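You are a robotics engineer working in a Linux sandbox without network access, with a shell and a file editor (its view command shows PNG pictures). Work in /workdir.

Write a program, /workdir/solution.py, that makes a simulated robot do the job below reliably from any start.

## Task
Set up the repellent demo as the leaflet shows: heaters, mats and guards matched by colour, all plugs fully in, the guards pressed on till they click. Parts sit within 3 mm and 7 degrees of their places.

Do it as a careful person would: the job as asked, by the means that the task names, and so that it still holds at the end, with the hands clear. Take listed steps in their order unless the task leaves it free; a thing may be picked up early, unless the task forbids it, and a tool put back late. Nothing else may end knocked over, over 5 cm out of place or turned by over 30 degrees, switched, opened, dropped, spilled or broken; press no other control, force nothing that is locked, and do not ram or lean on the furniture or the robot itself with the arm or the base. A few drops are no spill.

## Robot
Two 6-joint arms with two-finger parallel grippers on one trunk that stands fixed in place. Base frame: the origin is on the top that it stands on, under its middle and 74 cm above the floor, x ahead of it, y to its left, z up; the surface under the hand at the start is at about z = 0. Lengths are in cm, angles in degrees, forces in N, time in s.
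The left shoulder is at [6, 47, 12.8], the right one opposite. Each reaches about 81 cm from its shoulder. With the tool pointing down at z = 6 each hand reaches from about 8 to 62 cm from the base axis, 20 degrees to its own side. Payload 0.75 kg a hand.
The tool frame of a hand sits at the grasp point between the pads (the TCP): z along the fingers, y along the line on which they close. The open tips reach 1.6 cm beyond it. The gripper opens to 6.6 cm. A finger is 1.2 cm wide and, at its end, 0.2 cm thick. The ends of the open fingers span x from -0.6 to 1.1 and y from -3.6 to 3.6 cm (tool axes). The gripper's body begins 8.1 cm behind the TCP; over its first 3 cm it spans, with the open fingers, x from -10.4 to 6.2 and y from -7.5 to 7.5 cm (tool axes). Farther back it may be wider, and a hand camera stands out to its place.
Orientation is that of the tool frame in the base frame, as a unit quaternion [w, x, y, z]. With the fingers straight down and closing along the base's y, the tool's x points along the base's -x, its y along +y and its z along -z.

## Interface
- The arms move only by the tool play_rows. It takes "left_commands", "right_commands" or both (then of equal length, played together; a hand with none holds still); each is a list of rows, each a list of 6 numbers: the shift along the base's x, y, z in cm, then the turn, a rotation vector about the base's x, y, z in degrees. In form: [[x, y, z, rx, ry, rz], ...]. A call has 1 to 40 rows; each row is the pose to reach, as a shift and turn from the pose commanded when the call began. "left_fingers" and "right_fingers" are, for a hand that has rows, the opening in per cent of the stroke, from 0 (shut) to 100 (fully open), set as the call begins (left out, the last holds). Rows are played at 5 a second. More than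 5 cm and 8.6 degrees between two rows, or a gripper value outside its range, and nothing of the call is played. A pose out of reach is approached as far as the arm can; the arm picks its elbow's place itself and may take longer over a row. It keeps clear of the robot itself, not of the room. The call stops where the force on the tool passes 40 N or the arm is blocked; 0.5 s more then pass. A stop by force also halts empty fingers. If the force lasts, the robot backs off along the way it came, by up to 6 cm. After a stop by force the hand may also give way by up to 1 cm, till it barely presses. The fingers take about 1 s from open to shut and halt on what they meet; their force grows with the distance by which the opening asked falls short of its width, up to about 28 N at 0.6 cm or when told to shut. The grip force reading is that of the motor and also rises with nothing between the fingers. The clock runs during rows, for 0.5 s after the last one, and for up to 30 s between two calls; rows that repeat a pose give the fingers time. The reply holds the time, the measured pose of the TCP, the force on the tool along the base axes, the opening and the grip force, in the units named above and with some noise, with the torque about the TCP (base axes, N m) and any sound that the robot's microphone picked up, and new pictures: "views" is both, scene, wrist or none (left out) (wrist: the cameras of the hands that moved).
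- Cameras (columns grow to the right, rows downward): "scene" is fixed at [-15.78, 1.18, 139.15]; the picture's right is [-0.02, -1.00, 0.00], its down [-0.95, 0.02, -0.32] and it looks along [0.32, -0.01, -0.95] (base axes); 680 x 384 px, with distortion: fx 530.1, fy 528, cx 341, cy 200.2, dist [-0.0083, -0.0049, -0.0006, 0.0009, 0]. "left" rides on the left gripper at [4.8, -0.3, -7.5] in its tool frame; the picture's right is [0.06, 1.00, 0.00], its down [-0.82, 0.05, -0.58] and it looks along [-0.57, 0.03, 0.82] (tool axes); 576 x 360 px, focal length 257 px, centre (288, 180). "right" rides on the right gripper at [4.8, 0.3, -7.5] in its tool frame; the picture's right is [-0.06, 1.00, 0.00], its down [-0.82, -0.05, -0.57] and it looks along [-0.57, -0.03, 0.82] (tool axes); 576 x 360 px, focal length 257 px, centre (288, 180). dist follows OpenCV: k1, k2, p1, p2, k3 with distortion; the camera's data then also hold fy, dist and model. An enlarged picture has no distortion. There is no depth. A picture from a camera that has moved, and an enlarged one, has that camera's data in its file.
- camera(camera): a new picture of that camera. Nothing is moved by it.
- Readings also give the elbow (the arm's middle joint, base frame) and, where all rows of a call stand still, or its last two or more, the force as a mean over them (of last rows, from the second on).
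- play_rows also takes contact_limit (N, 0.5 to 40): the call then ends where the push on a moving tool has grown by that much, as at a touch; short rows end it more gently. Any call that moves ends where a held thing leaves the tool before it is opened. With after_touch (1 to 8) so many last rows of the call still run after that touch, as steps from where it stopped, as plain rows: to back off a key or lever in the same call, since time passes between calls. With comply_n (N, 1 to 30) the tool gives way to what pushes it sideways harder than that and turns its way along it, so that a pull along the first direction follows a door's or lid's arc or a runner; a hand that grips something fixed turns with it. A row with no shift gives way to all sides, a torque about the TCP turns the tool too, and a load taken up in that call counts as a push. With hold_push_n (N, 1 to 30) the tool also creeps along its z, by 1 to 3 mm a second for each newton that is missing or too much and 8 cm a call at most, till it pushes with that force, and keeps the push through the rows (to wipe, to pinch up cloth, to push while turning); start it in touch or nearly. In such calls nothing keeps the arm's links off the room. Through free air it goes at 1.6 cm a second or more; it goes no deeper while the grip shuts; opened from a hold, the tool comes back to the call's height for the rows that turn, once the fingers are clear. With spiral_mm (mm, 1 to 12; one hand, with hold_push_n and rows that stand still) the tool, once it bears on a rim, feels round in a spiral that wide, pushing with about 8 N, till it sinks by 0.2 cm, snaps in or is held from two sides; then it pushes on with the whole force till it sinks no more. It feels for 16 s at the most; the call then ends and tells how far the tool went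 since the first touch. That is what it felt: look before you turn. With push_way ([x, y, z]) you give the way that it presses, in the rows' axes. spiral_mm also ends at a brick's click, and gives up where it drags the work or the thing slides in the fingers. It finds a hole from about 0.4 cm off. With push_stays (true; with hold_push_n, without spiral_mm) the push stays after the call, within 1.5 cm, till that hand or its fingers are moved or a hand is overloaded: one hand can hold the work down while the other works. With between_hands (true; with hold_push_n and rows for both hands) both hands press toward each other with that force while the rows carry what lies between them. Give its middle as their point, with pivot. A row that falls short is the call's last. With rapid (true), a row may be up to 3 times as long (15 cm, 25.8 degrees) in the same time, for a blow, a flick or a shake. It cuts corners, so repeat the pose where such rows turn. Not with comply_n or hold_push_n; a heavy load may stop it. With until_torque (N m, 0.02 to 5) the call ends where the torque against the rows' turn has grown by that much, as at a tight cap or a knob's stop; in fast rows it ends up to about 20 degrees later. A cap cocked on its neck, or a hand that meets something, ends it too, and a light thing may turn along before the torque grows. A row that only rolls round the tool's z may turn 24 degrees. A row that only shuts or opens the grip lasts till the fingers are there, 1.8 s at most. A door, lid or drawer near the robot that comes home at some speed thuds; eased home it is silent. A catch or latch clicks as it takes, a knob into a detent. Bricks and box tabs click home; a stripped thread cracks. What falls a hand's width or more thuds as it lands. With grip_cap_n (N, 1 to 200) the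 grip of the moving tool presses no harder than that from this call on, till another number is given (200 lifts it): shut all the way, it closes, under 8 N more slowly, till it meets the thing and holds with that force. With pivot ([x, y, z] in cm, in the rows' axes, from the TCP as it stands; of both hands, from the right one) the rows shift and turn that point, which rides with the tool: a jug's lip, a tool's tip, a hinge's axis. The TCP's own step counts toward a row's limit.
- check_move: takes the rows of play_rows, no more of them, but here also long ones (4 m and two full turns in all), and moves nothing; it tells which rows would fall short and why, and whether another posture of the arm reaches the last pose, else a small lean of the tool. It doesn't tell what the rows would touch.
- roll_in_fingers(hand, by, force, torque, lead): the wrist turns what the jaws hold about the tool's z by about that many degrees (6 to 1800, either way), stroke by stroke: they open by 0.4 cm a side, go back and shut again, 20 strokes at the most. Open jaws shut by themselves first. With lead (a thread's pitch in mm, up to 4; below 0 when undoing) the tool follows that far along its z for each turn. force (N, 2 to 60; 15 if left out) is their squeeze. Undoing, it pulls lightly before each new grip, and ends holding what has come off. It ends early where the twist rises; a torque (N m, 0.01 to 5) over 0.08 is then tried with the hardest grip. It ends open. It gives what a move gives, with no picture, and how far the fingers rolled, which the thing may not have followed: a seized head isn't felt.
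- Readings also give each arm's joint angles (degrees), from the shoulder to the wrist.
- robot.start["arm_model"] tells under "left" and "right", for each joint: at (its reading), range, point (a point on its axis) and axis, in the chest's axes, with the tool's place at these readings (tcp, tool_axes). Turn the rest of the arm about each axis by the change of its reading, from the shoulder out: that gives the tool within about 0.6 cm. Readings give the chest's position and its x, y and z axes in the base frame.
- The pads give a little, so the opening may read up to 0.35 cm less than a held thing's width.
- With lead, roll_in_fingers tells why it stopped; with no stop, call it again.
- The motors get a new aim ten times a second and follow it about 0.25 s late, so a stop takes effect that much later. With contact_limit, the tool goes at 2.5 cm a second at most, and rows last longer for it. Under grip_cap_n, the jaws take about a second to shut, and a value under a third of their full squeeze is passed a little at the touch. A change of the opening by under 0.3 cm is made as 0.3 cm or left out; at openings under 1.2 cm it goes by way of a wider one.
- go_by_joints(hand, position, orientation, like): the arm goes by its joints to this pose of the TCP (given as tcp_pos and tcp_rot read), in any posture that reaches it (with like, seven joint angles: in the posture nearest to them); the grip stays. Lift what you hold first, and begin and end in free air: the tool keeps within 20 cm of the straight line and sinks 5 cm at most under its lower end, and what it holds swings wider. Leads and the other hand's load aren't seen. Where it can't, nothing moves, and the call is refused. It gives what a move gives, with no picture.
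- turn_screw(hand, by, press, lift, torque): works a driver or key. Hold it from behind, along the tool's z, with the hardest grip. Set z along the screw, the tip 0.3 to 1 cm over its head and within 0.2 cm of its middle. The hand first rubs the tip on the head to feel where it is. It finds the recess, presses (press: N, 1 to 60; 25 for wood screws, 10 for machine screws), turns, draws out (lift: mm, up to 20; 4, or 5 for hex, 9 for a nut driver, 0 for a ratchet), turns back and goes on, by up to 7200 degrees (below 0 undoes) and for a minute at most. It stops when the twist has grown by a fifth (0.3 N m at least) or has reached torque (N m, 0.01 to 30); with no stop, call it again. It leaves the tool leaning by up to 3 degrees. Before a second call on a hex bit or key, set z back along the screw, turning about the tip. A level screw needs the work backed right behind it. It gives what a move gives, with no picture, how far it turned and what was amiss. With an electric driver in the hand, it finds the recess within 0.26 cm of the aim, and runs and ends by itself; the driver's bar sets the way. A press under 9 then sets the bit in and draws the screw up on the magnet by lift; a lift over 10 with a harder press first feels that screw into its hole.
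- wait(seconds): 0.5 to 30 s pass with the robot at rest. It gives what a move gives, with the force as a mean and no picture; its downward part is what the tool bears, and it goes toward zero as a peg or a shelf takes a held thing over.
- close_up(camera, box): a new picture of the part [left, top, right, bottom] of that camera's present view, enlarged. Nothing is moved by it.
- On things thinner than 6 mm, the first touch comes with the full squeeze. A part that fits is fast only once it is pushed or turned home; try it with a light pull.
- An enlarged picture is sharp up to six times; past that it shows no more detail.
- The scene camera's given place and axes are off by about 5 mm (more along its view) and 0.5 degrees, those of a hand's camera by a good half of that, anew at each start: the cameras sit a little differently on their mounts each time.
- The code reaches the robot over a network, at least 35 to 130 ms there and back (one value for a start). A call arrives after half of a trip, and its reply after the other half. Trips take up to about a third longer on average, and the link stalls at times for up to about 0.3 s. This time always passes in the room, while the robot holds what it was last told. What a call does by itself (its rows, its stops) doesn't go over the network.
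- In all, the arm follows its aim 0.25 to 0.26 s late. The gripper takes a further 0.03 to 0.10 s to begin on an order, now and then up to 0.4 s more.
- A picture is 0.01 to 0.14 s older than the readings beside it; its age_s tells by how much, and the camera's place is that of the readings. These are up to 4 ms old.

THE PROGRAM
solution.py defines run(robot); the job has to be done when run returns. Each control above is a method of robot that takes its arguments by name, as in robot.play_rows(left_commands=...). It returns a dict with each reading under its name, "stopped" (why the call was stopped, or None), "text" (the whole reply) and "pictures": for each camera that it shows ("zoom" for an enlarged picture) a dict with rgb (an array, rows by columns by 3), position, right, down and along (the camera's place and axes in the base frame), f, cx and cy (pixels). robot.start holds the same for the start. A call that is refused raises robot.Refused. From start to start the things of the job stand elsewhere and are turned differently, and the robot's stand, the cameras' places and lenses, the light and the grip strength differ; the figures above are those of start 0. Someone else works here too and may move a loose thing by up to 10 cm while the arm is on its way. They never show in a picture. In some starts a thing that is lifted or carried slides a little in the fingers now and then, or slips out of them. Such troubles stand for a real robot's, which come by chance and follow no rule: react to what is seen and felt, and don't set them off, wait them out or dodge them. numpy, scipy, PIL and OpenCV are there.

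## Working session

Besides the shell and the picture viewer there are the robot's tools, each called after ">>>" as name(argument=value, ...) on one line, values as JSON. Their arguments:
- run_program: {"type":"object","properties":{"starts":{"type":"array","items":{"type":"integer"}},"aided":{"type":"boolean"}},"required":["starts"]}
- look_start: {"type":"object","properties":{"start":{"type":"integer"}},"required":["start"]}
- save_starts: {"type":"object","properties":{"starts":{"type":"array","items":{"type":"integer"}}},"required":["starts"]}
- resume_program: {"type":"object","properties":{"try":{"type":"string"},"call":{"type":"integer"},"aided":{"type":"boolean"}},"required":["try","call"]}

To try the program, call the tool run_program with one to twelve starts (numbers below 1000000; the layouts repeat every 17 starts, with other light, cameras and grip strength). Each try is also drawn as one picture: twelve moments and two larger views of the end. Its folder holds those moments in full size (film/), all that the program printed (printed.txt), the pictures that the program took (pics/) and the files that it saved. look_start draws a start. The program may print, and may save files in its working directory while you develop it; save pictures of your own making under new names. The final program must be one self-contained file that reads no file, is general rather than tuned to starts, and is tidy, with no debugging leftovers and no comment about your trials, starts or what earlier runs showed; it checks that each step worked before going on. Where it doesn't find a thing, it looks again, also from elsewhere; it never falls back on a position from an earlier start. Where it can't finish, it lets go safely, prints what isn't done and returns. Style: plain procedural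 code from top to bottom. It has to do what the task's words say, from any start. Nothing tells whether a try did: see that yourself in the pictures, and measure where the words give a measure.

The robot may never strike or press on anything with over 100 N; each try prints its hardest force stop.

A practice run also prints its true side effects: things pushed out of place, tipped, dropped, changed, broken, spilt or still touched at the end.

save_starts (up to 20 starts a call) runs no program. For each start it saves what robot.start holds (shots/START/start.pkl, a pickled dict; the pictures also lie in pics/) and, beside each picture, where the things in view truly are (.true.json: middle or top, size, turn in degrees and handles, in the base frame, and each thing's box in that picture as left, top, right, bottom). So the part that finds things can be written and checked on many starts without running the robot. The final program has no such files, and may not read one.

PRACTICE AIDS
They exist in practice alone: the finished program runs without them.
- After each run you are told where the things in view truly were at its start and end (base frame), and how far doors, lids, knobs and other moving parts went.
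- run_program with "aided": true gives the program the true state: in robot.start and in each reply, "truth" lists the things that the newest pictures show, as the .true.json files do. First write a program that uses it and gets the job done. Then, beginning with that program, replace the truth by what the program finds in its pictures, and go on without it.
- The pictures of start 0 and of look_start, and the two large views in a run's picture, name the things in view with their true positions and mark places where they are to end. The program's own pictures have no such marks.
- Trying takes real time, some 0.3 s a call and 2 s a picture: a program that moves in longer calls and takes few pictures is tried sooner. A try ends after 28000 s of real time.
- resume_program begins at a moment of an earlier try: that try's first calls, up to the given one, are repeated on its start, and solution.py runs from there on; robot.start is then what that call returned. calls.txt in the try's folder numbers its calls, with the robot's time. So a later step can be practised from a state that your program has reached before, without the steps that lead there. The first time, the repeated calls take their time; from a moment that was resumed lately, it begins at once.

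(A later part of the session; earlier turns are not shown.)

```bash
cd /workdir && ls -la . src exp runs && wc -l src/*.py
```

```text
.:
total 80
drwxr-xr-x  9 agent agent  4096 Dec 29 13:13 .
drwxr-xr-x 22 root  root   4096 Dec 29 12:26 ..
-rw-r--r--  1 agent agent  2847 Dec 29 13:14 dev.py
drwxr-xr-x  2 agent agent  4096 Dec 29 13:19 exp
-rw-r--r--  1 agent agent   576 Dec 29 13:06 geo.py
-rw-r--r--  1 agent agent  1434 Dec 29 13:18 mont.py
drwxr-xr-x  2 agent agent  4096 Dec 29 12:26 pics
-rwxr-xr-x  1 agent agent    62 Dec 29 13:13 py
drwxr-xr-x  9 agent agent  4096 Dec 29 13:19 runs
drwxr-xr-x 19 agent agent  4096 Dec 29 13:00 shots
-rw-r--r--  1 agent agent 22301 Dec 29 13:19 solution.py
drwxr-xr-x  2 agent agent  4096 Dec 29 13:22 src
drwxr-xr-x  3 agent agent  4096 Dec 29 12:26 start0
drwxr-xr-x  2 agent agent  4096 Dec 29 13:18 tmp

exp:
total 56
drwxr-xr-x 2 agent agent 4096 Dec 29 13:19 .
drwxr-xr-x 9 agent agent 4096 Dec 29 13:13 ..
-rw-r--r-- 1 agent agent 1489 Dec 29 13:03 base0.py
-rw-r--r-- 1 agent agent 1904 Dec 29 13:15 board.py
-rw-r--r-- 1 agent agent 1121 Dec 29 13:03 e1.py
-rw-r--r-- 1 agent agent 1643 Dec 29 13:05 e2.py
-rw-r--r-- 1 agent agent 1035 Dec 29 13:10 e3.py
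-rw-r--r-- 1 agent agent 1258 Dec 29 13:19 e4.py
-rw-r--r-- 1 agent agent 1272 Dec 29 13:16 err.py
-rw-r--r-- 1 agent agent 2492 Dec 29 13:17 err2.py
-rw-r--r-- 1 agent agent 1491 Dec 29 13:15 fing.py
-rw-r--r-- 1 agent agent 1270 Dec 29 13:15 fing2.py
-rw-r--r-- 1 agent agent  776 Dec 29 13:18 lag.py
-rw-r--r-- 1 agent agent  453 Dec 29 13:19 log.py

runs:
total 36
drwxr-xr-x 9 agent agent 4096 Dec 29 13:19 .
drwxr-xr-x 9 agent agent 4096 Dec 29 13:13 ..
drwxr-xr-x 4 agent agent 4096 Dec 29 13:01 002_start0
drwxr-xr-x 4 agent agent 4096 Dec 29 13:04 003_start0
drwxr-xr-x 4 agent agent 4096 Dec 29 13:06 004_start0
drwxr-xr-x 4 agent agent 4096 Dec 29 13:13 005_start0
drwxr-xr-x 4 agent agent 4096 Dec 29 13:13 005_start17
drwxr-xr-x 4 agent agent 4096 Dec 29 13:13 005_start8
drwxr-xr-x 4 agent agent 4096 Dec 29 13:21 006_start8

src:
total 52
drwxr-xr-x 2 agent agent  4096 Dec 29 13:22 .
drwxr-xr-x 9 agent agent  4096 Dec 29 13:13 ..
-rw-r--r-- 1 agent agent  2226 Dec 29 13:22 00_head.py
-rw-r--r-- 1 agent agent  2538 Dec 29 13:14 10_models.py
-rw-r--r-- 1 agent agent  2341 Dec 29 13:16 15_things.py
-rw-r--r-- 1 agent agent 10339 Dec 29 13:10 20_vision.py
-rw-r--r-- 1 agent agent  3187 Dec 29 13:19 30_kin.py
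-rw-r--r-- 1 agent agent  4606 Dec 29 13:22 35_move.py
-rw-r--r-- 1 agent agent  5188 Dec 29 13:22 40_look.py
   98 src/00_head.py
   47 src/10_models.py
   40 src/15_things.py
  196 src/20_vision.py
   80 src/30_kin.py
  105 src/35_move.py
  102 src/40_look.py
  668 total
```

```bash
cd /workdir && cat src/00_head.py src/10_models.py src/15_things.py src/20_vision.py
```

```text
"""Set up the repellent demo: socket cover, heaters, mats, guards and scent card, in the leaflet's order.

Lengths are in cm, angles in degrees, and a pose is a 4 x 4 matrix in the base frame.
"""
import itertools

import cv2
import numpy as np
from scipy.optimize import least_squares
from scipy.spatial.transform import Rotation

X, Y, Z = np.eye(3)
HANDS = ("left", "right")
SCENTS = ("lemon", "iris", "rose")


# ---------------------------------------------------------------- poses

def shift(x=0.0, y=0.0, z=0.0):
    T = np.eye(4)
    T[:3, 3] = x, y, z
    return T


def turn(axis, degrees=1.0):
    T = np.eye(4)
    T[:3, :3] = cv2.Rodrigues(np.radians(degrees) * np.asarray(axis, float))[0]
    return T


def frame(x, y, z, origin):
    T = np.eye(4)
    T[:3] = np.column_stack([x, y, z, origin])
    return T


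def inv(T):
    return frame(*T[:3, :3], -T[:3, :3].T @ T[:3, 3])


def apply(T, points):
    return np.asarray(points, float) @ T[:3, :3].T + T[:3, 3]


def unit(v):
    return v / (np.linalg.norm(v, axis=-1, keepdims=True) + 1e-12)


def pose_of(six):
    """The pose of a shift and a rotation vector."""
    return shift(*six[:3]) @ turn(six[3:])


def six_of(T):
    return np.r_[T[:3, 3], Rotation.from_matrix(T[:3, :3]).as_rotvec(degrees=True)]


def row_between(A, B):
    """The shift and the turn, both in base axes, that take pose A to pose B."""
    return np.r_[B[:3, 3] - A[:3, 3], six_of(B @ inv(A))[3:]]


def moved(T, row):
    """Pose T after a shift and a turn about its own origin, both in base axes."""
    out = turn(row[3:]) @ T
    out[:3, 3] = T[:3, 3] + row[:3]
    return out


def raised(T, height):
    return shift(z=height) @ T


def gap(A, B):
    """The distance and the angle between two poses."""
    row = row_between(A, B)
    return np.linalg.norm(row[:3]), np.linalg.norm(row[3:])


def heading(v):
    return np.degrees(np.arctan2(v[1], v[0]))


def angle(a, b):
    return np.degrees(np.arccos(np.clip(unit(a) @ unit(b), -1, 1)))


def wrap(degrees):
    return (degrees + 180) % 360 - 180


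def level(T, height):
    """Pose T set upright at the given height."""
    return shift(T[0, 3], T[1, 3], height) @ turn(Z, heading(T[:3, 0]))


DOWN = turn(Y, 180)


# ---------------------------------------------------------------- shapes of the things

TINTS = {"lemon": (1.31, 1.17, 0.27), "iris": (0.63, 0.51, 1.0), "rose": (1.24, 0.72, 0.97), "green": (0.2, 0.44, 0.21)}
COLOURS = (*TINTS, "white", "grey", "black", "any")
SILHOUETTE, SHARP, PATCH, LINE = range(4)


def box(size, foot, colour, radius=0.0):
    """A box given by its size and the middle of its underside."""
    half = np.array(size) / 2
    return {"middle": np.array(foot) + half[2] * Z, "half": half, "colour": colour, "radius": radius}


def patch(middle, size, colour, normal=Z, along=X, corner=0.0, kind=PATCH):
    """A rectangle printed on a face or cut into it."""
    return {"middle": np.array(middle, float), "half": np.array(size) / 2, "colour": colour, "normal": normal,
            "along": along, "corner": corner, "kind": kind}


def shape(boxes, patches=(), outline=(), spacing=0.2):
    """A thing made of boxes, patches and black outline strokes, with sample points along all its edges."""
    rows = []

    def add(middle, along, reach, first, second, radius, colour, kind, owner):
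        count = max(2, round(2 * reach / spacing))
        for s in (np.arange(count) + 0.5) / count * 2 - 1:
            rows.append([*(middle + s * reach * along), *along, *first, *second, radius, COLOURS.index(colour), kind, owner])

    for owner, b in enumerate(boxes):
        inner = b["half"] - b["radius"]
        for k, s, t in itertools.product(range(3), (-1, 1), (-1, 1)):
            along, first, second = np.roll(np.eye(3), -k, axis=0) * [[1], [s], [t]]
            add(b["middle"] + inner * (first + second), along, inner[k] * 0.92, first, second, b["radius"], b["colour"],
                SILHOUETTE if b["radius"] > 0.1 else SHARP, owner)
    for p in patches:
        axes = p["along"], np.cross(p["normal"], p["along"])
        for k, s in itertools.product((0, 1), (-1, 1)):
            add(p["middle"] + s * p["half"][k] * axes[k], axes[1 - k], 0.85 * p["half"][1 - k] - p["corner"], p["normal"],
                s * axes[k], 0.0, p["colour"], p["kind"], -1)
    for a, b, facing, outward in outline:
        add((a + b) / 2, unit(b - a), np.linalg.norm(b - a) / 2, facing, outward, 0.0, "black", PATCH, -1)
    rows = np.array(rows)
    return {"boxes": boxes, "point": rows[:, :3], "along": rows[:, 3:6], "first": rows[:, 6:9], "second": rows[:, 9:12],
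            "radius": rows[:, 12], "colour": rows[:, 13].astype(int), "kind": rows[:, 14].astype(int),
            "owner": rows[:, 15].astype(int)}


def finger_outline(opening):
    """The strokes by which the two fingers show against the room in their hand's camera."""
    strokes = []
    for s in (-1, 1):
        near, far, heel, rim, back = (np.array([x, s * (opening / 2 + y), z]) for x, y, z in (
            (0.8, -0.035, 1.6), (-0.17, -0.035, 1.6), (-1.5, 0.343, -2), (0.8, 0.165, 1.6), (1.613, 1.415, -2)))
        for a, b, outward in ((far, near, -s * Y), (far, heel, -s * Y), (rim, back, X)):
            strokes.append((a + 0.1 * (b - a), a + 0.8 * (b - a), unit(X / 2 - Z), outward))
    return shape([], [], strokes, spacing=0.1)


def finger_hulls(opening):
    """Corner points, in the tool's frame, of convex pieces that hold the two fingers."""
    blade = [(0.8, 0, 1.6), (0.8, 0.2, 1.6), (-0.2, 0, 1.6), (-0.2, 0.2, 1.6), (2.4, 2.4, -4.8), (2.4, 0.1, -4.8),
             (-2.5, 0.55, -4.8), (-2.5, 2.2, -4.8)]
    root = [(2.2, 0.2, -3.7), (2.7, 0.2, -4.0), (2.75, 2.1, -4.0), (3.1, 0.2, -5.0), (3.1, 2.1, -5.0), (2.6, 0.1, -6.8),
            (2.6, 2.1, -6.8), (-2.5, 0.5, -5.0), (-2.5, 2.1, -5.0)]
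    return [(np.array(piece) + opening / 2 * Y) * [1, s, 1] for piece in (blade, root) for s in (-1, 1)]


def mask_fingers(view, tool, opening):
    for hull in finger_hulls(opening):
        corners = np.clip(project(view, apply(tool, hull)), -9000, 9000)
        cv2.fillConvexPoly(view["blind"], cv2.convexHull(corners.astype(np.int32)), 1)
    grow = 2 * int(1 + view["focal"][0] / 160) + 1
    view["blind"] = cv2.dilate(view["blind"], np.ones((grow, grow), np.uint8))


BOARD_TOP, STRIP_TOP, RAIL_TOP, RAIL_Y = 0.8, 4.2, 2.55, 6.2
SOCKETS = {"lemon": -11.7, "iris": -3.9, "spare": 3.9, "rose": 11.7}
BOARD = shape(
    [box((35.93, 14.92, BOARD_TOP), (0, 0, 0), "green", 0.12),
     box((32.02, 5.62, STRIP_TOP - BOARD_TOP), (0, 0, BOARD_TOP), "white", 0.45),
     box((17.17, 1.28, RAIL_TOP - BOARD_TOP), (0, RAIL_Y, BOARD_TOP), "green")],
    [patch((0, RAIL_Y, RAIL_TOP), (16.08, 0.36), "any")]
    + [patch((x, 0, STRIP_TOP), (4.72, 3.68), "white", corner=0.3, kind=LINE) for x in SOCKETS.values()]
    + [patch((x + s, 0, STRIP_TOP), (0.27, 0.8), "black") for x in SOCKETS.values() for s in (-0.635, 0.635)]
    + [patch((x, -5.3, BOARD_TOP), (6.65, 2.66), name if name in TINTS else "white", corner=0.3) for name, x in SOCKETS.items()],
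    spacing=0.4)

# ---------------------------------------------------------------- pictures

def make_view(picture, pose):
    """A picture, freed of distortion and colour cast, with a map for each colour and the camera's pose."""
    rgb = picture["rgb"]
    f, fy, cx, cy = picture["f"], picture.get("fy", picture["f"]), picture["cx"] - 0.5, picture["cy"] - 0.5
    if "dist" in picture:
        K = np.array([[f, 0, cx], [0, fy, cy], [0, 0, 1]])
        rgb = cv2.undistort(rgb, K, np.array(picture["dist"], float))
    rgb = rgb.astype(np.float32)
    pixels = rgb[::3, ::3].reshape(-1, 3)
    high, low = pixels.max(1), pixels.min(1)
    neutral = pixels[(high - low < 0.27 * high) & (high > 70)]
    rgb /= np.median(neutral, 0) if len(neutral) > 100 else 120.0
    smooth = cv2.GaussianBlur(rgb, (0, 0), 0.7)
    light = smooth.mean(2)
    chroma = (smooth - light[..., None]) / (light[..., None] + 0.04)
    strength = np.linalg.norm(chroma, axis=2)
    maps = []
    for tint in TINTS.values():
        own = (np.array(tint) - np.mean(tint)) / (np.mean(tint) + 0.04)
        share = chroma @ (own / (own @ own)).astype(np.float32)
        hue = share * np.linalg.norm(own) / (strength + 0.01)
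        maps.append(np.clip((share - 0.2) / 0.5, 0, 1) * np.clip((hue - 0.72) / 0.13, 0, 1))
    plain = 1 - np.max(maps, 0)
    maps += [plain * np.clip((light - 0.45) / 0.4, 0, 1), plain * np.clip((1.0 - light) / 0.3, 0, 1),
             plain * np.clip((0.6 - light) / 0.3, 0, 1), np.ones_like(light)]
    return {"rgb": rgb, "light": light, "maps": np.array(maps, np.float32), "focal": np.array([f, fy]),
            "centre": np.array([cx, cy]), "pose": pose, "blind": np.zeros(light.shape, np.uint8)}


def camera_pose(picture):
    T = frame(picture["right"], picture["down"], picture["along"], picture["position"])
    return pose_of(six_of(T))


def project(view, points):
    local = apply(inv(view["pose"]), points)
    return local[..., :2] / np.maximum(local[..., 2:], 0.3) * view["focal"] + view["centre"]


def rays(view, pixels):
    flat = (np.asarray(pixels, float) - view["centre"]) / view["focal"]
    return np.concatenate([flat, np.ones_like(flat[..., :1])], -1) @ view["pose"][:3, :3].T


def on_level(view, pixels, height):
    """Where the pixels' rays meet the given height."""
    way, eye = rays(view, pixels), view["pose"][:3, 3]
    return eye + way * (height - eye[2]) / np.minimum(way[..., 2:], -1e-3)


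def sample(image, pixels):
    pixels = pixels.astype(np.float32)
    return cv2.remap(image, pixels[..., 0], pixels[..., 1], cv2.INTER_LINEAR, borderMode=cv2.BORDER_REPLICATE)


def in_sight(view, pixels, border=3):
    """Which pixels lie in the picture and clear of its blind parts."""
    height, width = view["blind"].shape
    inside = ((pixels >= border) & (pixels < [width - border, height - border])).all(-1)
    index = np.where(inside[..., None], pixels, 0).astype(int)
    return inside & (view["blind"][index[..., 1], index[..., 0]] == 0)


def shadowed(b, points, eye, grow):
    """Which points the box hides from the eye."""
    way = eye - points
    way[np.abs(way) < 1e-9] = 1e-9
    half = np.maximum(b["half"] + grow, 0.01)
    low, high = (b["middle"] - half - points) / way, (b["middle"] + half - points) / way
    enter, leave = np.minimum(low, high).max(1), np.maximum(low, high).min(1)
    return (leave > np.maximum(enter, 0)) & (enter < 1)


def visible_edges(model, T, view, others=()):
    """The model's edge samples that show in the view: their pixels, normals and how they move with the pose."""
    to_camera = inv(view["pose"]) @ T
    eye = inv(to_camera)[:3, 3]
    sight = unit(model["point"] - eye)
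    first, second = (model["first"] * sight).sum(1), (model["second"] * sight).sum(1)
    kind = model["kind"]
    rim = (kind <= SHARP) & (first * second < 0)
    crease = (kind == SHARP) & (first < -0.15) & (second < -0.15)
    index = np.flatnonzero(rim | crease | ((kind >= PATCH) & (first < -0.2)))
    out = unit(np.cross(model["along"][index], sight[index]))
    outward = model["second"][index] + model["first"][index] * (kind[index, None] <= SHARP)
    out *= np.where((out * outward).sum(1) < 0, -1, 1)[:, None]
    points = model["point"][index] + model["radius"][index, None] * out
    local = apply(to_camera, points)
    pixels = project(view, apply(T, points))
    keep = (local[:, 2] > 2) & in_sight(view, pixels)
    for owner, b in enumerate(model["boxes"]):
        keep &= (model["owner"][index] == owner) | ~shadowed(b, points, eye, -0.02 - 0.1 * b["radius"])
    for other, pose in others:
        to_other = inv(pose) @ T
        for b in other["boxes"]:
            keep &= ~shadowed(b, apply(to_other, points), apply(to_other, eye), -0.02)
    index, points, local, pixels, out = index[keep], points[keep], local[keep], pixels[keep], out[keep]
    lens = np.zeros((len(index), 2, 3))
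    lens[:, 0, 0] = lens[:, 1, 1] = 1
    lens[:, :, 2] = -local[:, :2] / local[:, 2:]
    lens = (lens * view["focal"][:, None] / local[:, 2, None, None]) @ to_camera[:3, :3]
    tangent = unit(np.einsum("nij,nj->ni", lens, model["along"][index]))
    normal = tangent[:, ::-1] * [1, -1]
    normal *= np.where(np.einsum("ni,nij,nj->n", normal, lens, out) < 0, -1, 1)[:, None]
    slope = np.einsum("ni,nij->nj", normal, lens)
    return {"index": index, "pixel": pixels, "normal": normal, "tangent": tangent, "crease": crease[index],
            "slope": np.hstack([slope, np.radians(np.cross(points, slope))])}


def edge_scores(model, edges, view, reach):
    """Across each edge sample: the offsets in pixels, and how well the picture shows that edge at each."""
    offsets = np.arange(-reach - 3, reach + 3.1, 0.5)
    line = edges["pixel"][:, None] + offsets[:, None] * edges["normal"][:, None]
    aside = edges["tangent"][:, None]
    rgb = sum(sample(view["rgb"], line + s * aside) for s in (-1.5, 0, 1.5)) / 3
    rgb = cv2.GaussianBlur(rgb, (7, 1), 1.0)
    colour = model["colour"][edges["index"]]
    own = np.zeros(line.shape[:2], np.float32)
    for c in np.unique(colour):
        own[colour == c] = sample(view["maps"][c], line[colour == c])

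    def at(values, step):
        return values[:, 6 + step:values.shape[1] - 6 + step]

    light = rgb.mean(2)
    base = cv2.blur(light, (13, 1))[:, 6:-6] + 0.15
    rise = np.linalg.norm(at(rgb, 1) - at(rgb, -1), axis=2) / base
    inner, outer = at(own, -4), at(own, 4)
    score = rise / (rise + 0.12) * inner * (0.45 + 0.55 * np.clip(inner - outer, 0, 1))
    plain = colour >= len(TINTS)
    darker = (at(light, -3) < at(light, 3)) == (colour != COLOURS.index("white"))[:, None]
    score = np.where(plain[:, None], rise / (rise + 0.12) * inner * np.where(darker, 1.0, 0.5), score)
    score = np.where(edges["crease"][:, None], 0.6 * rise / (rise + 0.12) * np.minimum(inner, outer), score)
    dip = np.maximum(np.minimum(at(light, -4), at(light, 4)) - at(light, 0), 0) / base
    drawn = (model["kind"][edges["index"]] == LINE)[:, None]
    score = np.where(drawn, dip / (dip + 0.04) * np.minimum(at(own, -6), at(own, 6)), score)
    rise = np.where(drawn, at(light, -4) + at(light, 4) - 2 * at(light, 0), rise)
    before, here, after = rise[:, :-2], rise[:, 1:-1], rise[:, 2:]
    peak = (here > before) & (here >= after) & in_sight(view, line[:, 7:-7], 2)
    exact = offsets[7:-7] + 0.25 * (before - after) / np.minimum(before - 2 * here + after, -1e-6) * peak
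    return exact, score[:, 1:-1] * peak


def fit(model, T, views, slack, reaches=(12, 6, 3), others=(), prior=None):
    """Lay the model's edges on the views, starting at pose T.

    slack is how far (three shifts, three turns, in the thing's own axes) the pose may lie from the prior.
    Gives the pose, the share of its visible edges that were found, their number, and the pose's spread.
    """
    prior = T if prior is None else prior
    stiffness = np.diag(1 / np.square(np.asarray(slack, float)))
    result = {"pose": T, "share": 0.0, "count": 0, "spread": np.asarray(slack, float)}
    for reach in reaches:
        seen = [(visible_edges(model, T, view, others), view) for view in views]
        seen = [(edges, *edge_scores(model, edges, view, reach)) for edges, view in seen if len(edges["index"])]
        if not seen:
            return result
        slope = np.vstack([edges["slope"] for edges, _, _ in seen])
        offsets, scores = np.vstack([s[1] for s in seen]), np.vstack([s[2] for s in seen])
        rows = np.arange(len(slope))
        astray = six_of(inv(prior) @ T)
        step = np.zeros(6)
        for width in np.geomspace(0.7 * reach, 0.25 * reach, 8):
            miss = offsets - (slope @ step)[:, None]
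            merit = scores ** 2 / (1 + (miss / width) ** 2) ** 2
            best = merit.argmax(1)
            weight = merit[rows, best] / (1 + width ** 2)
            normal = slope.T @ (weight[:, None] * slope) + stiffness
            step = np.linalg.solve(normal, slope.T @ (weight * offsets[rows, best]) - stiffness @ astray)
        T = T @ pose_of(step)
        miss = offsets - (slope @ step)[:, None]
        found = (np.minimum(scores / 0.4, 1) / (1 + (miss / 1.3) ** 4)).max(1)
        result = {"pose": T, "share": found.mean(), "count": found.sum(), "spread": np.sqrt(np.diag(np.linalg.inv(normal)))}
    return result


def slide(model, T, view, reach, others=()):
    """Turn the pose about the camera, by up to so many pixels, to where its edges meet the picture's best."""
    edges = visible_edges(model, T, view, others)
    if len(edges["index"]) < 8:
        return T
    offsets, scores = edge_scores(model, edges, view, reach)
    scores = cv2.GaussianBlur(cv2.dilate(scores.astype(np.float32), np.ones((1, 9))), (13, 1), 3)
    rows = np.arange(len(scores))[::1 + len(scores) // 400]
    local = apply(inv(view["pose"]) @ T, model["point"][edges["index"][rows]])
    flat = local[:, :2] / local[:, 2:]
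    flow = edges["normal"][rows] + flat * (flat * edges["normal"][rows]).sum(1, keepdims=True)
    steps = np.arange(-reach, reach + 1, 2.0)
    moves = np.array(list(itertools.product(steps, steps)))
    column = np.clip(np.round(2 * (moves @ flow.T + reach) - 1), 0, scores.shape[1] - 1).astype(int)
    du, dv = moves[scores[rows, column].sum(1).argmax()] / view["focal"]
    return view["pose"] @ turn([-dv, du, 0], np.degrees(1)) @ inv(view["pose"]) @ T
```

```bash
cd /workdir && cat src/30_kin.py src/35_move.py src/40_look.py && cat dev.py exp/log.py mont.py py
```

```text
# ---------------------------------------------------------------- the arms' geometry

STATE = {}
ARMS = {hand: {} for hand in HANDS}
JOINT_AXES = (Z, Y, Y, Z, Y, Z)
JOINT_RANGE = np.array([[-170, 170], [-88, 77], [7, 163], [-168, 168], [14, 121], [-168, 168]])


def forward(hand, joints):
    """The tool's pose at these joint angles."""
    arm = ARMS[hand]
    T = shift(*arm["shoulder"])
    for axis, degrees, length in zip(JOINT_AXES, joints, arm["links"]):
        T = T @ turn(axis, degrees) @ shift(z=length)
    return T


def inverse(hand, T):
    """The joint angles, elbow up, that bring the tool to this pose or as near as they can."""
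    arm = ARMS[hand]
    _, upper, fore, _, _, tool = arm["links"]
    wrist = T[:3, 3] - tool * T[:3, 2] - arm["shoulder"]
    bend = np.arccos(np.clip((wrist @ wrist - upper ** 2 - fore ** 2) / (2 * upper * fore), -1, 1))
    lean = np.arctan2(np.hypot(*wrist[:2]), wrist[2]) - np.arctan2(fore * np.sin(bend), upper + fore * np.cos(bend))
    waist = np.arctan2(wrist[1], wrist[0])
    R = (turn(Y, -np.degrees(lean + bend)) @ turn(Z, -np.degrees(waist)) @ T)[:3, :3]
    return np.degrees([waist, lean, bend, np.arctan2(R[1, 2], R[0, 2]), np.arccos(np.clip(R[2, 2], -1, 1)),
                       np.arctan2(R[2, 1], -R[2, 0])])


def true_pose(hand, joints):
    """Where the tool truly is when the motors read these angles."""
    arm = ARMS[hand]
    return forward(hand, joints + arm["bias"][:6]) @ shift(*arm["bias"][6:])


def joints_for(hand, T):
    """What the motors have to read for the tool to be truly at this pose."""
    arm = ARMS[hand]
    return inverse(hand, T @ shift(*-arm["bias"][6:])) - arm["bias"][:6]


def leeway(hand, T):
    """How many degrees the tightest joint has to spare at this pose; below zero, the pose is out of reach."""
    joints = joints_for(hand, T)
    return min((joints - JOINT_RANGE[:, 0]).min(), (JOINT_RANGE[:, 1] - joints).min())


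def read_pose(reply, hand):
    w, x, y, z = reply[hand + "_tcp_rot"]
    return frame(*Rotation.from_quat([x, y, z, w]).as_matrix().T, reply[hand + "_tcp_pos"])


def note(reply):
    """Keep what a reply tells about the arms."""
    for hand, arm in ARMS.items():
        if hand + "_tcp_pos" in reply:
            arm["read"] = read_pose(reply, hand)
            arm["joints"] = inverse(hand, arm["read"])
            arm["opening"] = reply[hand + "_gripper_width"]
            arm["force"] = np.array(reply[hand + "_ft_force"], float)
    return reply


def tool_pose(hand):
    return true_pose(hand, ARMS[hand]["joints"])


def set_up(robot):
    STATE.update(robot=robot, things={}, board=None)
    start = robot.start
    for hand, arm in ARMS.items():
        model = start["arm_model"][hand]
        shoulder, elbow, wrist, tcp = np.array([model["point"][1], model["point"][3], model["point"][5], model["tcp"]])
        upper, fore, tool = np.linalg.norm([elbow - shoulder, wrist - elbow, tcp - wrist], axis=1)
        arm.update(shoulder=shoulder + start["chest position"], links=(0, upper, fore, 0, 0, tool), bias=np.zeros(9),
                   aim=read_pose(start, hand), mount=np.eye(4), drag=np.zeros(6), load=None)
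    note(start)


# ---------------------------------------------------------------- moving

STICTION = np.array([0.11, 0.95, 0.43, 0.06, 0.22, 0.15])


class Trouble(Exception):
    """A step did not go as planned."""


def play(hand, path, opening=None, **options):
    """Command the arm along a list of joint angles, and keep track of how far each joint lags in its friction."""
    arm = ARMS[hand]
    poses = [forward(hand, joints) for joints in path]
    if opening is not None:
        options[hand + "_fingers"] = float(np.clip(100 * opening / 6.6, 0, 100))
    options[hand + "_commands"] = [row_between(arm["aim"], T).tolist() for T in poses]
    lag = inverse(hand, arm["aim"]) - arm["joints"]
    reply = note(STATE["robot"].play_rows(**options))
    if reply["stopped"] or "hold_push_n" in options:
        arm.update(aim=arm["read"], drag=np.zeros(6))
    else:
        arm.update(aim=poses[-1], drag=np.clip(arm["drag"] + path[-1] - arm["joints"] - lag, -STICTION, STICTION))
    return reply


def aimed(hand):
    return inverse(hand, ARMS[hand]["aim"])


def follow(hand, path, pace=1.0, **options):
    """Go through a list of joint angles, in rows that are short enough."""
    here, rows = aimed(hand), []
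    offset = here - ARMS[hand]["joints"] - ARMS[hand]["drag"]
    for joints in path:
        joints = np.r_[joints[:2], max(joints[2], 6.0), joints[3:]]
        goal = joints + np.clip(offset, -1.5, 1.5) + STICTION * np.clip(joints - here, -1, 1)
        poses = [forward(hand, q) for q in np.linspace(here, goal, 7)]
        length, twist = 6 * np.max([gap(a, b) for a, b in zip(poses, poses[1:])], axis=0)
        count = int(max(length / 3.2, twist / 6.5, np.abs(goal - here).max() / 9) / pace) + 1
        rows += list(np.linspace(here, goal, count + 1)[1:])
        here = goal
    for first in range(0, len(rows), 40):
        reply = play(hand, rows[first:first + 40], **options)
        if reply["stopped"]:
            raise Trouble(f"the {hand} arm was stopped: {reply['stopped']}")
    return reply


def straight(hand, start, goal):
    """Joint angles along the straight way between two poses of the tool."""
    row = row_between(start, goal)
    count = int(max(np.linalg.norm(row[:3]) / 1.5, np.linalg.norm(row[3:]) / 5)) + 1
    return [joints_for(hand, moved(start, row * share)) for share in np.arange(1, count + 1) / count]


def glide(hand, goal, pace=1.0, **options):
    return follow(hand, straight(hand, tool_pose(hand), goal), pace, **options)


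def miss_at(hand, goal, point):
    """How far a point of the tool, and the tool's turn, are from where the goal has them."""
    return row_between(tool_pose(hand) @ shift(*point), goal @ shift(*point))


def nudge(hand, row, point, loose=0.6, **options):
    """Move a point of the tool by a small shift and turn, leading each joint through its friction."""
    arm = ARMS[hand]
    here = true_pose(hand, arm["joints"]) @ shift(*point)
    jacobian = np.column_stack([row_between(here, true_pose(hand, arm["joints"] + 0.1 * e) @ shift(*point)) / 0.1
                                for e in np.eye(6)])
    weight = 1 / np.array([0.02, 0.02, 0.04, loose, loose, loose])
    effort = np.diag(1 + 2 * STICTION)
    free = np.ones(6, bool)
    for _ in range(3):
        step = np.zeros(6)
        A = np.vstack([weight[:, None] * jacobian, 0.3 * effort])[:, free]
        step[free] = np.linalg.lstsq(A, np.r_[weight * row, np.zeros(6)], rcond=None)[0]
        turning_back = step * arm["drag"] < 0.5 * STICTION * np.abs(step)
        idle = free & turning_back & (np.abs(step) < 0.3 * STICTION)
        if not idle.any() or idle.sum() == free.sum():
            break
        free &= ~idle
    lead = np.where(step != 0, np.sign(step) * STICTION - arm["drag"], 0)
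    start = aimed(hand)
    goal = start + np.clip(step, -4, 4) + lead
    count = 1 + int(max(np.array(gap(arm["aim"], forward(hand, goal))) / [2, 4]))
    return play(hand, list(np.linspace(start, goal, count + 1)[1:]), **options)


def settle(hand, goal, point=(0, 0, 0), near=0.04, tries=8):
    """Bring the tool to the goal, and the given point of it exactly so."""
    for _ in range(tries):
        miss = miss_at(hand, goal, point)
        if np.linalg.norm(miss[:3] * [1, 1, 0.5]) < near and np.linalg.norm(miss[3:]) < 0.4 + 6 * near:
            break
        reply = nudge(hand, miss, point)
        if reply["stopped"]:
            raise Trouble(f"the {hand} arm was stopped: {reply['stopped']}")
    return miss_at(hand, goal, point)


def set_fingers(hand, opening, **options):
    return play(hand, [aimed(hand)] * 3, opening, **options)


# ---------------------------------------------------------------- looking

def hand_view(hand, picture):
    """A hand camera's picture as a view from where that camera truly is."""
    arm = ARMS[hand]
    tool = tool_pose(hand)
    on_tool = inv(arm["read"]) @ camera_pose(picture)
    view = make_view(picture, tool @ arm["mount"] @ on_tool)
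    mask_fingers(view, tool, arm["opening"])
    view["tool"] = tool
    return view


def frame_box(view, points, margin):
    """The part of a full view that holds these points, in the view's own proportions and enlarged six times at most."""
    size = np.array(view["blind"].shape[::-1])
    pixels = np.clip(project(view, points), 0, size)
    share = np.clip(((np.ptp(pixels, axis=0) + 2 * margin) / size).max(), 1 / 6, 1)
    corner = np.clip((pixels.max(0) + pixels.min(0) - share * size) / 2, 0, (1 - share) * size)
    return [int(round(value)) for value in (*corner, *(corner + share * size))]


def look(camera, points=None, margin=10):
    """A new view from the scene camera or a hand's camera: all of it, or enlarged on the given points."""
    robot = STATE["robot"]
    if camera != "scene":
        note(robot.wait(seconds=0.5))
    if points is None:
        picture = robot.camera(camera=camera)["pictures"][camera]
    else:
        picture = robot.close_up(camera=camera, box=frame_box(expected_view(camera), points, margin))["pictures"]["zoom"]
    return make_view(picture, STATE["scene"]["pose"]) if camera == "scene" else hand_view(camera, picture)


def expected_view(camera):
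    """A camera's geometry as it stands now, without taking a picture."""
    if camera == "scene":
        return STATE["scene"]
    return {**ARMS[camera]["lens"], "pose": tool_pose(camera) @ ARMS[camera]["eye"]}


def calibrate_mount(hand, picture):
    """Find how the hand's camera truly sits, from the open fingers in its picture."""
    arm = ARMS[hand]
    on_tool = inv(arm["read"]) @ camera_pose(picture)
    view = make_view(picture, on_tool)
    fingers = finger_outline(arm["opening"])
    starts = [slide(fingers, shift(z=depth), view, 20) for depth in (-0.35, 0, 0.35)]
    found = max((fit(fingers, T, [view], (0.3, 0.3, 0.3, 0.2, 0.2, 0.2), prior=np.eye(4)) for T in starts), key=lambda r: r["share"])
    if found["share"] > arm.get("mount_share", 0):
        arm.update(mount=inv(found["pose"]), mount_share=found["share"], eye=inv(found["pose"]) @ on_tool,
                   lens={key: view[key] for key in ("focal", "centre", "blind")})


def place_board(view, guess, rough=False, others=()):
    """The board's pose in a view; from a rough guess it is also sought along its length."""
    if not rough:
        found = fit(BOARD, guess, [view], (0.5, 0.5, 0.5, 1, 1, 1), (10, 5, 3), others)
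        if found["share"] > 0.8:
            return found
    found = fit(BOARD, slide(BOARD, guess, view, 40, others), [view], (3, 3, 3, 5, 5, 5), (24, 12, 6, 3), others)
    for _ in range(2):
        if found["share"] < 0.88:
            tries = [fit(BOARD, found["pose"] @ shift(x), [view], (1, 1, 1, 3, 3, 3), (8, 6, 3), others)
                     for x in (-3, -2, -1.3, -0.6, 0, 0.6, 1.3, 2, 3)]
            found = max([found] + tries, key=lambda r: r["share"])
    return found


def search_board(view):
    """Find the board anywhere on the table by its green field, white strip and coloured labels."""
    spots = [(x, y, BOARD_TOP, 3) for x in np.linspace(-16.8, 16.8, 9) for y in (5, -3.4, -7)]
    spots += [(x, y, STRIP_TOP, 4) for x in np.linspace(-14, 14, 8) for y in (-1.4, 1.4)]
    spots += [(SOCKETS[name] + x, -5.3, BOARD_TOP, k) for k, name in enumerate(SCENTS) for x in (-2, -1, 0, 1, 2)]
    spots = np.array(spots)
    maps = [cv2.blur(cv2.dilate(m, np.ones((3, 3))), (5, 5)) for m in view["maps"][:5]]
    grid = np.array(list(itertools.product(np.arange(15, 55, 1.0), np.arange(-35, 35, 1.0), [0])))
    best = []
    for yaw in range(-140, -39, 4):
        pixels = project(view, grid[:, None] + apply(turn(Z, yaw), spots[:, :3]))
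        score = sum(sample(maps[k], pixels[:, spots[:, 3] == k]).sum(1) for k in range(5))
        best.append((score.max(), shift(*grid[score.argmax()]) @ turn(Z, yaw)))
    best.sort(key=lambda item: -item[0])
    return max((fit(BOARD, T, [view], (2, 2, 1, 1, 1, 5), (8, 5, 3)) for _, T in best[:3]), key=lambda r: r["count"])


def calibrate_arms(sightings, guess):
    """From the tool's poses relative to the board: the board's place and each arm's standing joint errors."""
    spread = np.r_[1.0, 1.0, 0.7, np.tile([0.8, 0.6, 0.8, 3, 3, 3, 0.15, 0.1, 0.25], 2)]

    def misses(x):
        board = shift(x[0], x[1]) @ guess @ turn(Z, x[2])
        for k, hand in enumerate(HANDS):
            ARMS[hand]["bias"] = x[3 + 9 * k:12 + 9 * k]
        rows = [row_between(true_pose(hand, joints), board @ seen) for hand, joints, seen in sightings]
        return np.r_[(np.array(rows) / [0.07, 0.07, 0.07, 0.2, 0.2, 0.2]).ravel(), x / spread]

    x = least_squares(misses, np.zeros(21), loss="soft_l1", diff_step=None, x_scale=spread).x
    STATE["board"] = shift(x[0], x[1]) @ guess @ turn(Z, x[2])
    return np.abs(misses(x)[:-21]).reshape(-1, 6).max(1)

import json, glob, pickle, sys, time
for _f in sorted(glob.glob('/workdir/src/*.py')): exec(compile(open(_f).read(),_f,'exec'))
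from geo import loadpic
from mont import mont
np.set_printoptions(precision=2,suppress=True,linewidth=200)
def lv(path):
    p=loadpic(path); return make_view(p,camera_pose(p))
def draw(view,items,s=2,crop=None):
    im=cv2.resize(np.clip(view['rgb'][...,::-1]*140,0,255).astype('u1'),None,fx=s,fy=s,interpolation=cv2.INTER_CUBIC)
    b=cv2.resize(view['blind'],None,fx=s,fy=s,interpolation=cv2.INTER_NEAREST)>0
    im[b,0]=np.minimum(im[b,0].astype(int)+60,255)
    allp=[]
    for it in items:
        m,T=it[:2]; e=visible_edges(m,T,view,it[2] if len(it)>2 else ())
        if not len(e['index']): continue
        off,sc=edge_scores(m,e,view,3); f=(np.minimum(sc/.4,1)/(1+(off/1.3)**4)).max(1)
        for p,q in zip(e['pixel'],f):
            cv2.circle(im,tuple(np.round(((p+.5)*s-.5)*16).astype(int)),16,(0,255,0) if q>.5 else (0,0,255),-1,cv2.LINE_AA,4)
        allp.append(e['pixel'])
    if crop and allp:
        a=np.vstack(allp)*s; c=(a.max(0)+a.min(0))/2; h=max((a.max(0)-a.min(0)).max()/2*crop,20)
        im=cv2.getRectSubPix(im,(int(2*h),int(2*h)),tuple(c))
    return im
def bundle(build,par,free,obs,iters=6,slack=(5,5,5,20,20,20),reach=4):
    """obs: list of [T,view]; jointly refines poses and named parameters"""
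    par=dict(par)
    for it in range(iters):
        m=build(par); H=np.eye(len(free))/.3**2; g=np.zeros(len(free)); res=[]
        ms=[build({**par,k:par[k]+1e-4}) for k in free]
        for o in obs:
            T,v=o[:2]; r=fit(m,T,[v],slack,(reach,3),o[2] if len(o)>2 else ()); T=o[0]=r['pose']
            e=visible_edges(m,T,v,o[2] if len(o)>2 else ()); off,sc=edge_scores(m,e,v,reach); w=max(1.,reach*.7**(it+1))
            me=sc**2/(1+(off/w)**2)**2; b=me.argmax(1); rows=np.arange(len(b)); W=me[rows,b]; d=off[rows,b]; i=e['index']
            D=np.zeros((len(i),len(free)))
            for j,m2 in enumerate(ms):
                if m2['point'].shape!=m['point'].shape: continue
                D[:,j]=(((m2['point'][i]-m['point'][i])*e['slope'][:,:3]).sum(1)+(m2['radius'][i]-m['radius'][i])*np.linalg.norm(e['slope'][:,:3],axis=1))/1e-4
            J=e['slope']; A=J.T@(W[:,None]*J)+np.diag(1/np.square(slack)); B=J.T@(W[:,None]*D); Ai=np.linalg.inv(A)
            H+=D.T@(W[:,None]*D)-B.T@Ai@B; g+=D.T@(W*d)-B.T@Ai@(J.T@(W*d)); res.append((r['share'],np.sqrt((W*d*d).sum()/(W.sum()+1e-9))))
        dx=np.linalg.solve(H,g)
        for k,x in zip(free,dx): par[k]+=x
    sd=np.sqrt(np.diag(np.linalg.inv(H)))
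    print(' '.join(f'{k}={par[k]:.3f}({s:.3f})' for k,s in zip(free,sd))); print('share,rms',np.array(res).T)
    return par
def rp(r,h):
    q=r[h+'_tcp_rot']; T=shift(*r[h+'_tcp_pos']); T[:3,:3]=Rotation.from_quat([q[1],q[2],q[3],q[0]]).as_matrix(); return T

import pickle, time
LOG=[]
class Logged:
    def __init__(s,r): s._r=r; s.start=r.start; s.Refused=r.Refused
    def __getattr__(s,n):
        f=getattr(s._r,n)
        def g(**kw):
            r=f(**kw); LOG.append((n,kw,{k:v for k,v in r.items() if k!='pictures'})); return r
        return g
np.set_printoptions(precision=2,suppress=True,linewidth=200)
def run(robot):
    try: main(Logged(robot))
    finally: pickle.dump(LOG,open('log.pkl','wb'))
import sys, cv2, numpy as np, os
def mont(files, cols, out, w=None, gain=1.0):
    ims=[cv2.imread(f) if isinstance(f,str) else f for f in files]
    W=w or max(i.shape[1] for i in ims)
    ims=[cv2.resize(i,(W,int(i.shape[0]*W/i.shape[1])),interpolation=cv2.INTER_AREA) for i in ims]
    H=max(i.shape[0] for i in ims)
    o=[]
    for f,i in zip(files,ims):
        c=np.zeros((H,W,3),np.uint8); c[:i.shape[0]]=np.clip(i*gain,0,255)
        if isinstance(f,str): cv2.putText(c,os.path.basename(f)[:-4],(3,14),0,.5,(0,255,255),1)
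        o.append(c)
    while len(o)%cols: o.append(np.zeros_like(o[0]))
    cv2.imwrite(out,np.vstack([np.hstack(o[k:k+cols]) for k in range(0,len(o),cols)]))
if __name__=='__main__':
    mont(sys.argv[3:],int(sys.argv[1]),'/workdir/tmp/a.png',int(sys.argv[2]))
def plot(series,W=600,H=170,line=True):
    im=np.full((H,W,3),255,np.uint8); xs=np.concatenate([s[0] for s in series]); ys=np.concatenate([s[1] for s in series])
    f=lambda x,y:(int(50+(x-xs.min())/(np.ptp(xs)+1e-9)*(W-60)),int(H-15-(y-ys.min())/(np.ptp(ys)+1e-9)*(H-25)))
    for (x,y),c in zip(series,[(200,0,0),(0,0,220),(0,150,0),(0,0,0)]):
        p=[f(a,b) for a,b in zip(x,y)]
        for q in p: cv2.circle(im,q,2,c,-1)
        if line: cv2.polylines(im,[np.array(p)],False,c)
    for t,p in ((ys.max(),(0,12)),(ys.min(),(0,H-15)),(xs.min(),(50,H-2)),(xs.max(),(W-50,H-2))): cv2.putText(im,'%.2f'%t,p,0,.4,(0,0,0))
    return im
#!/bin/bash
PYTHONPATH=/workdir:$PYTHONPATH exec python3 "$@"
```

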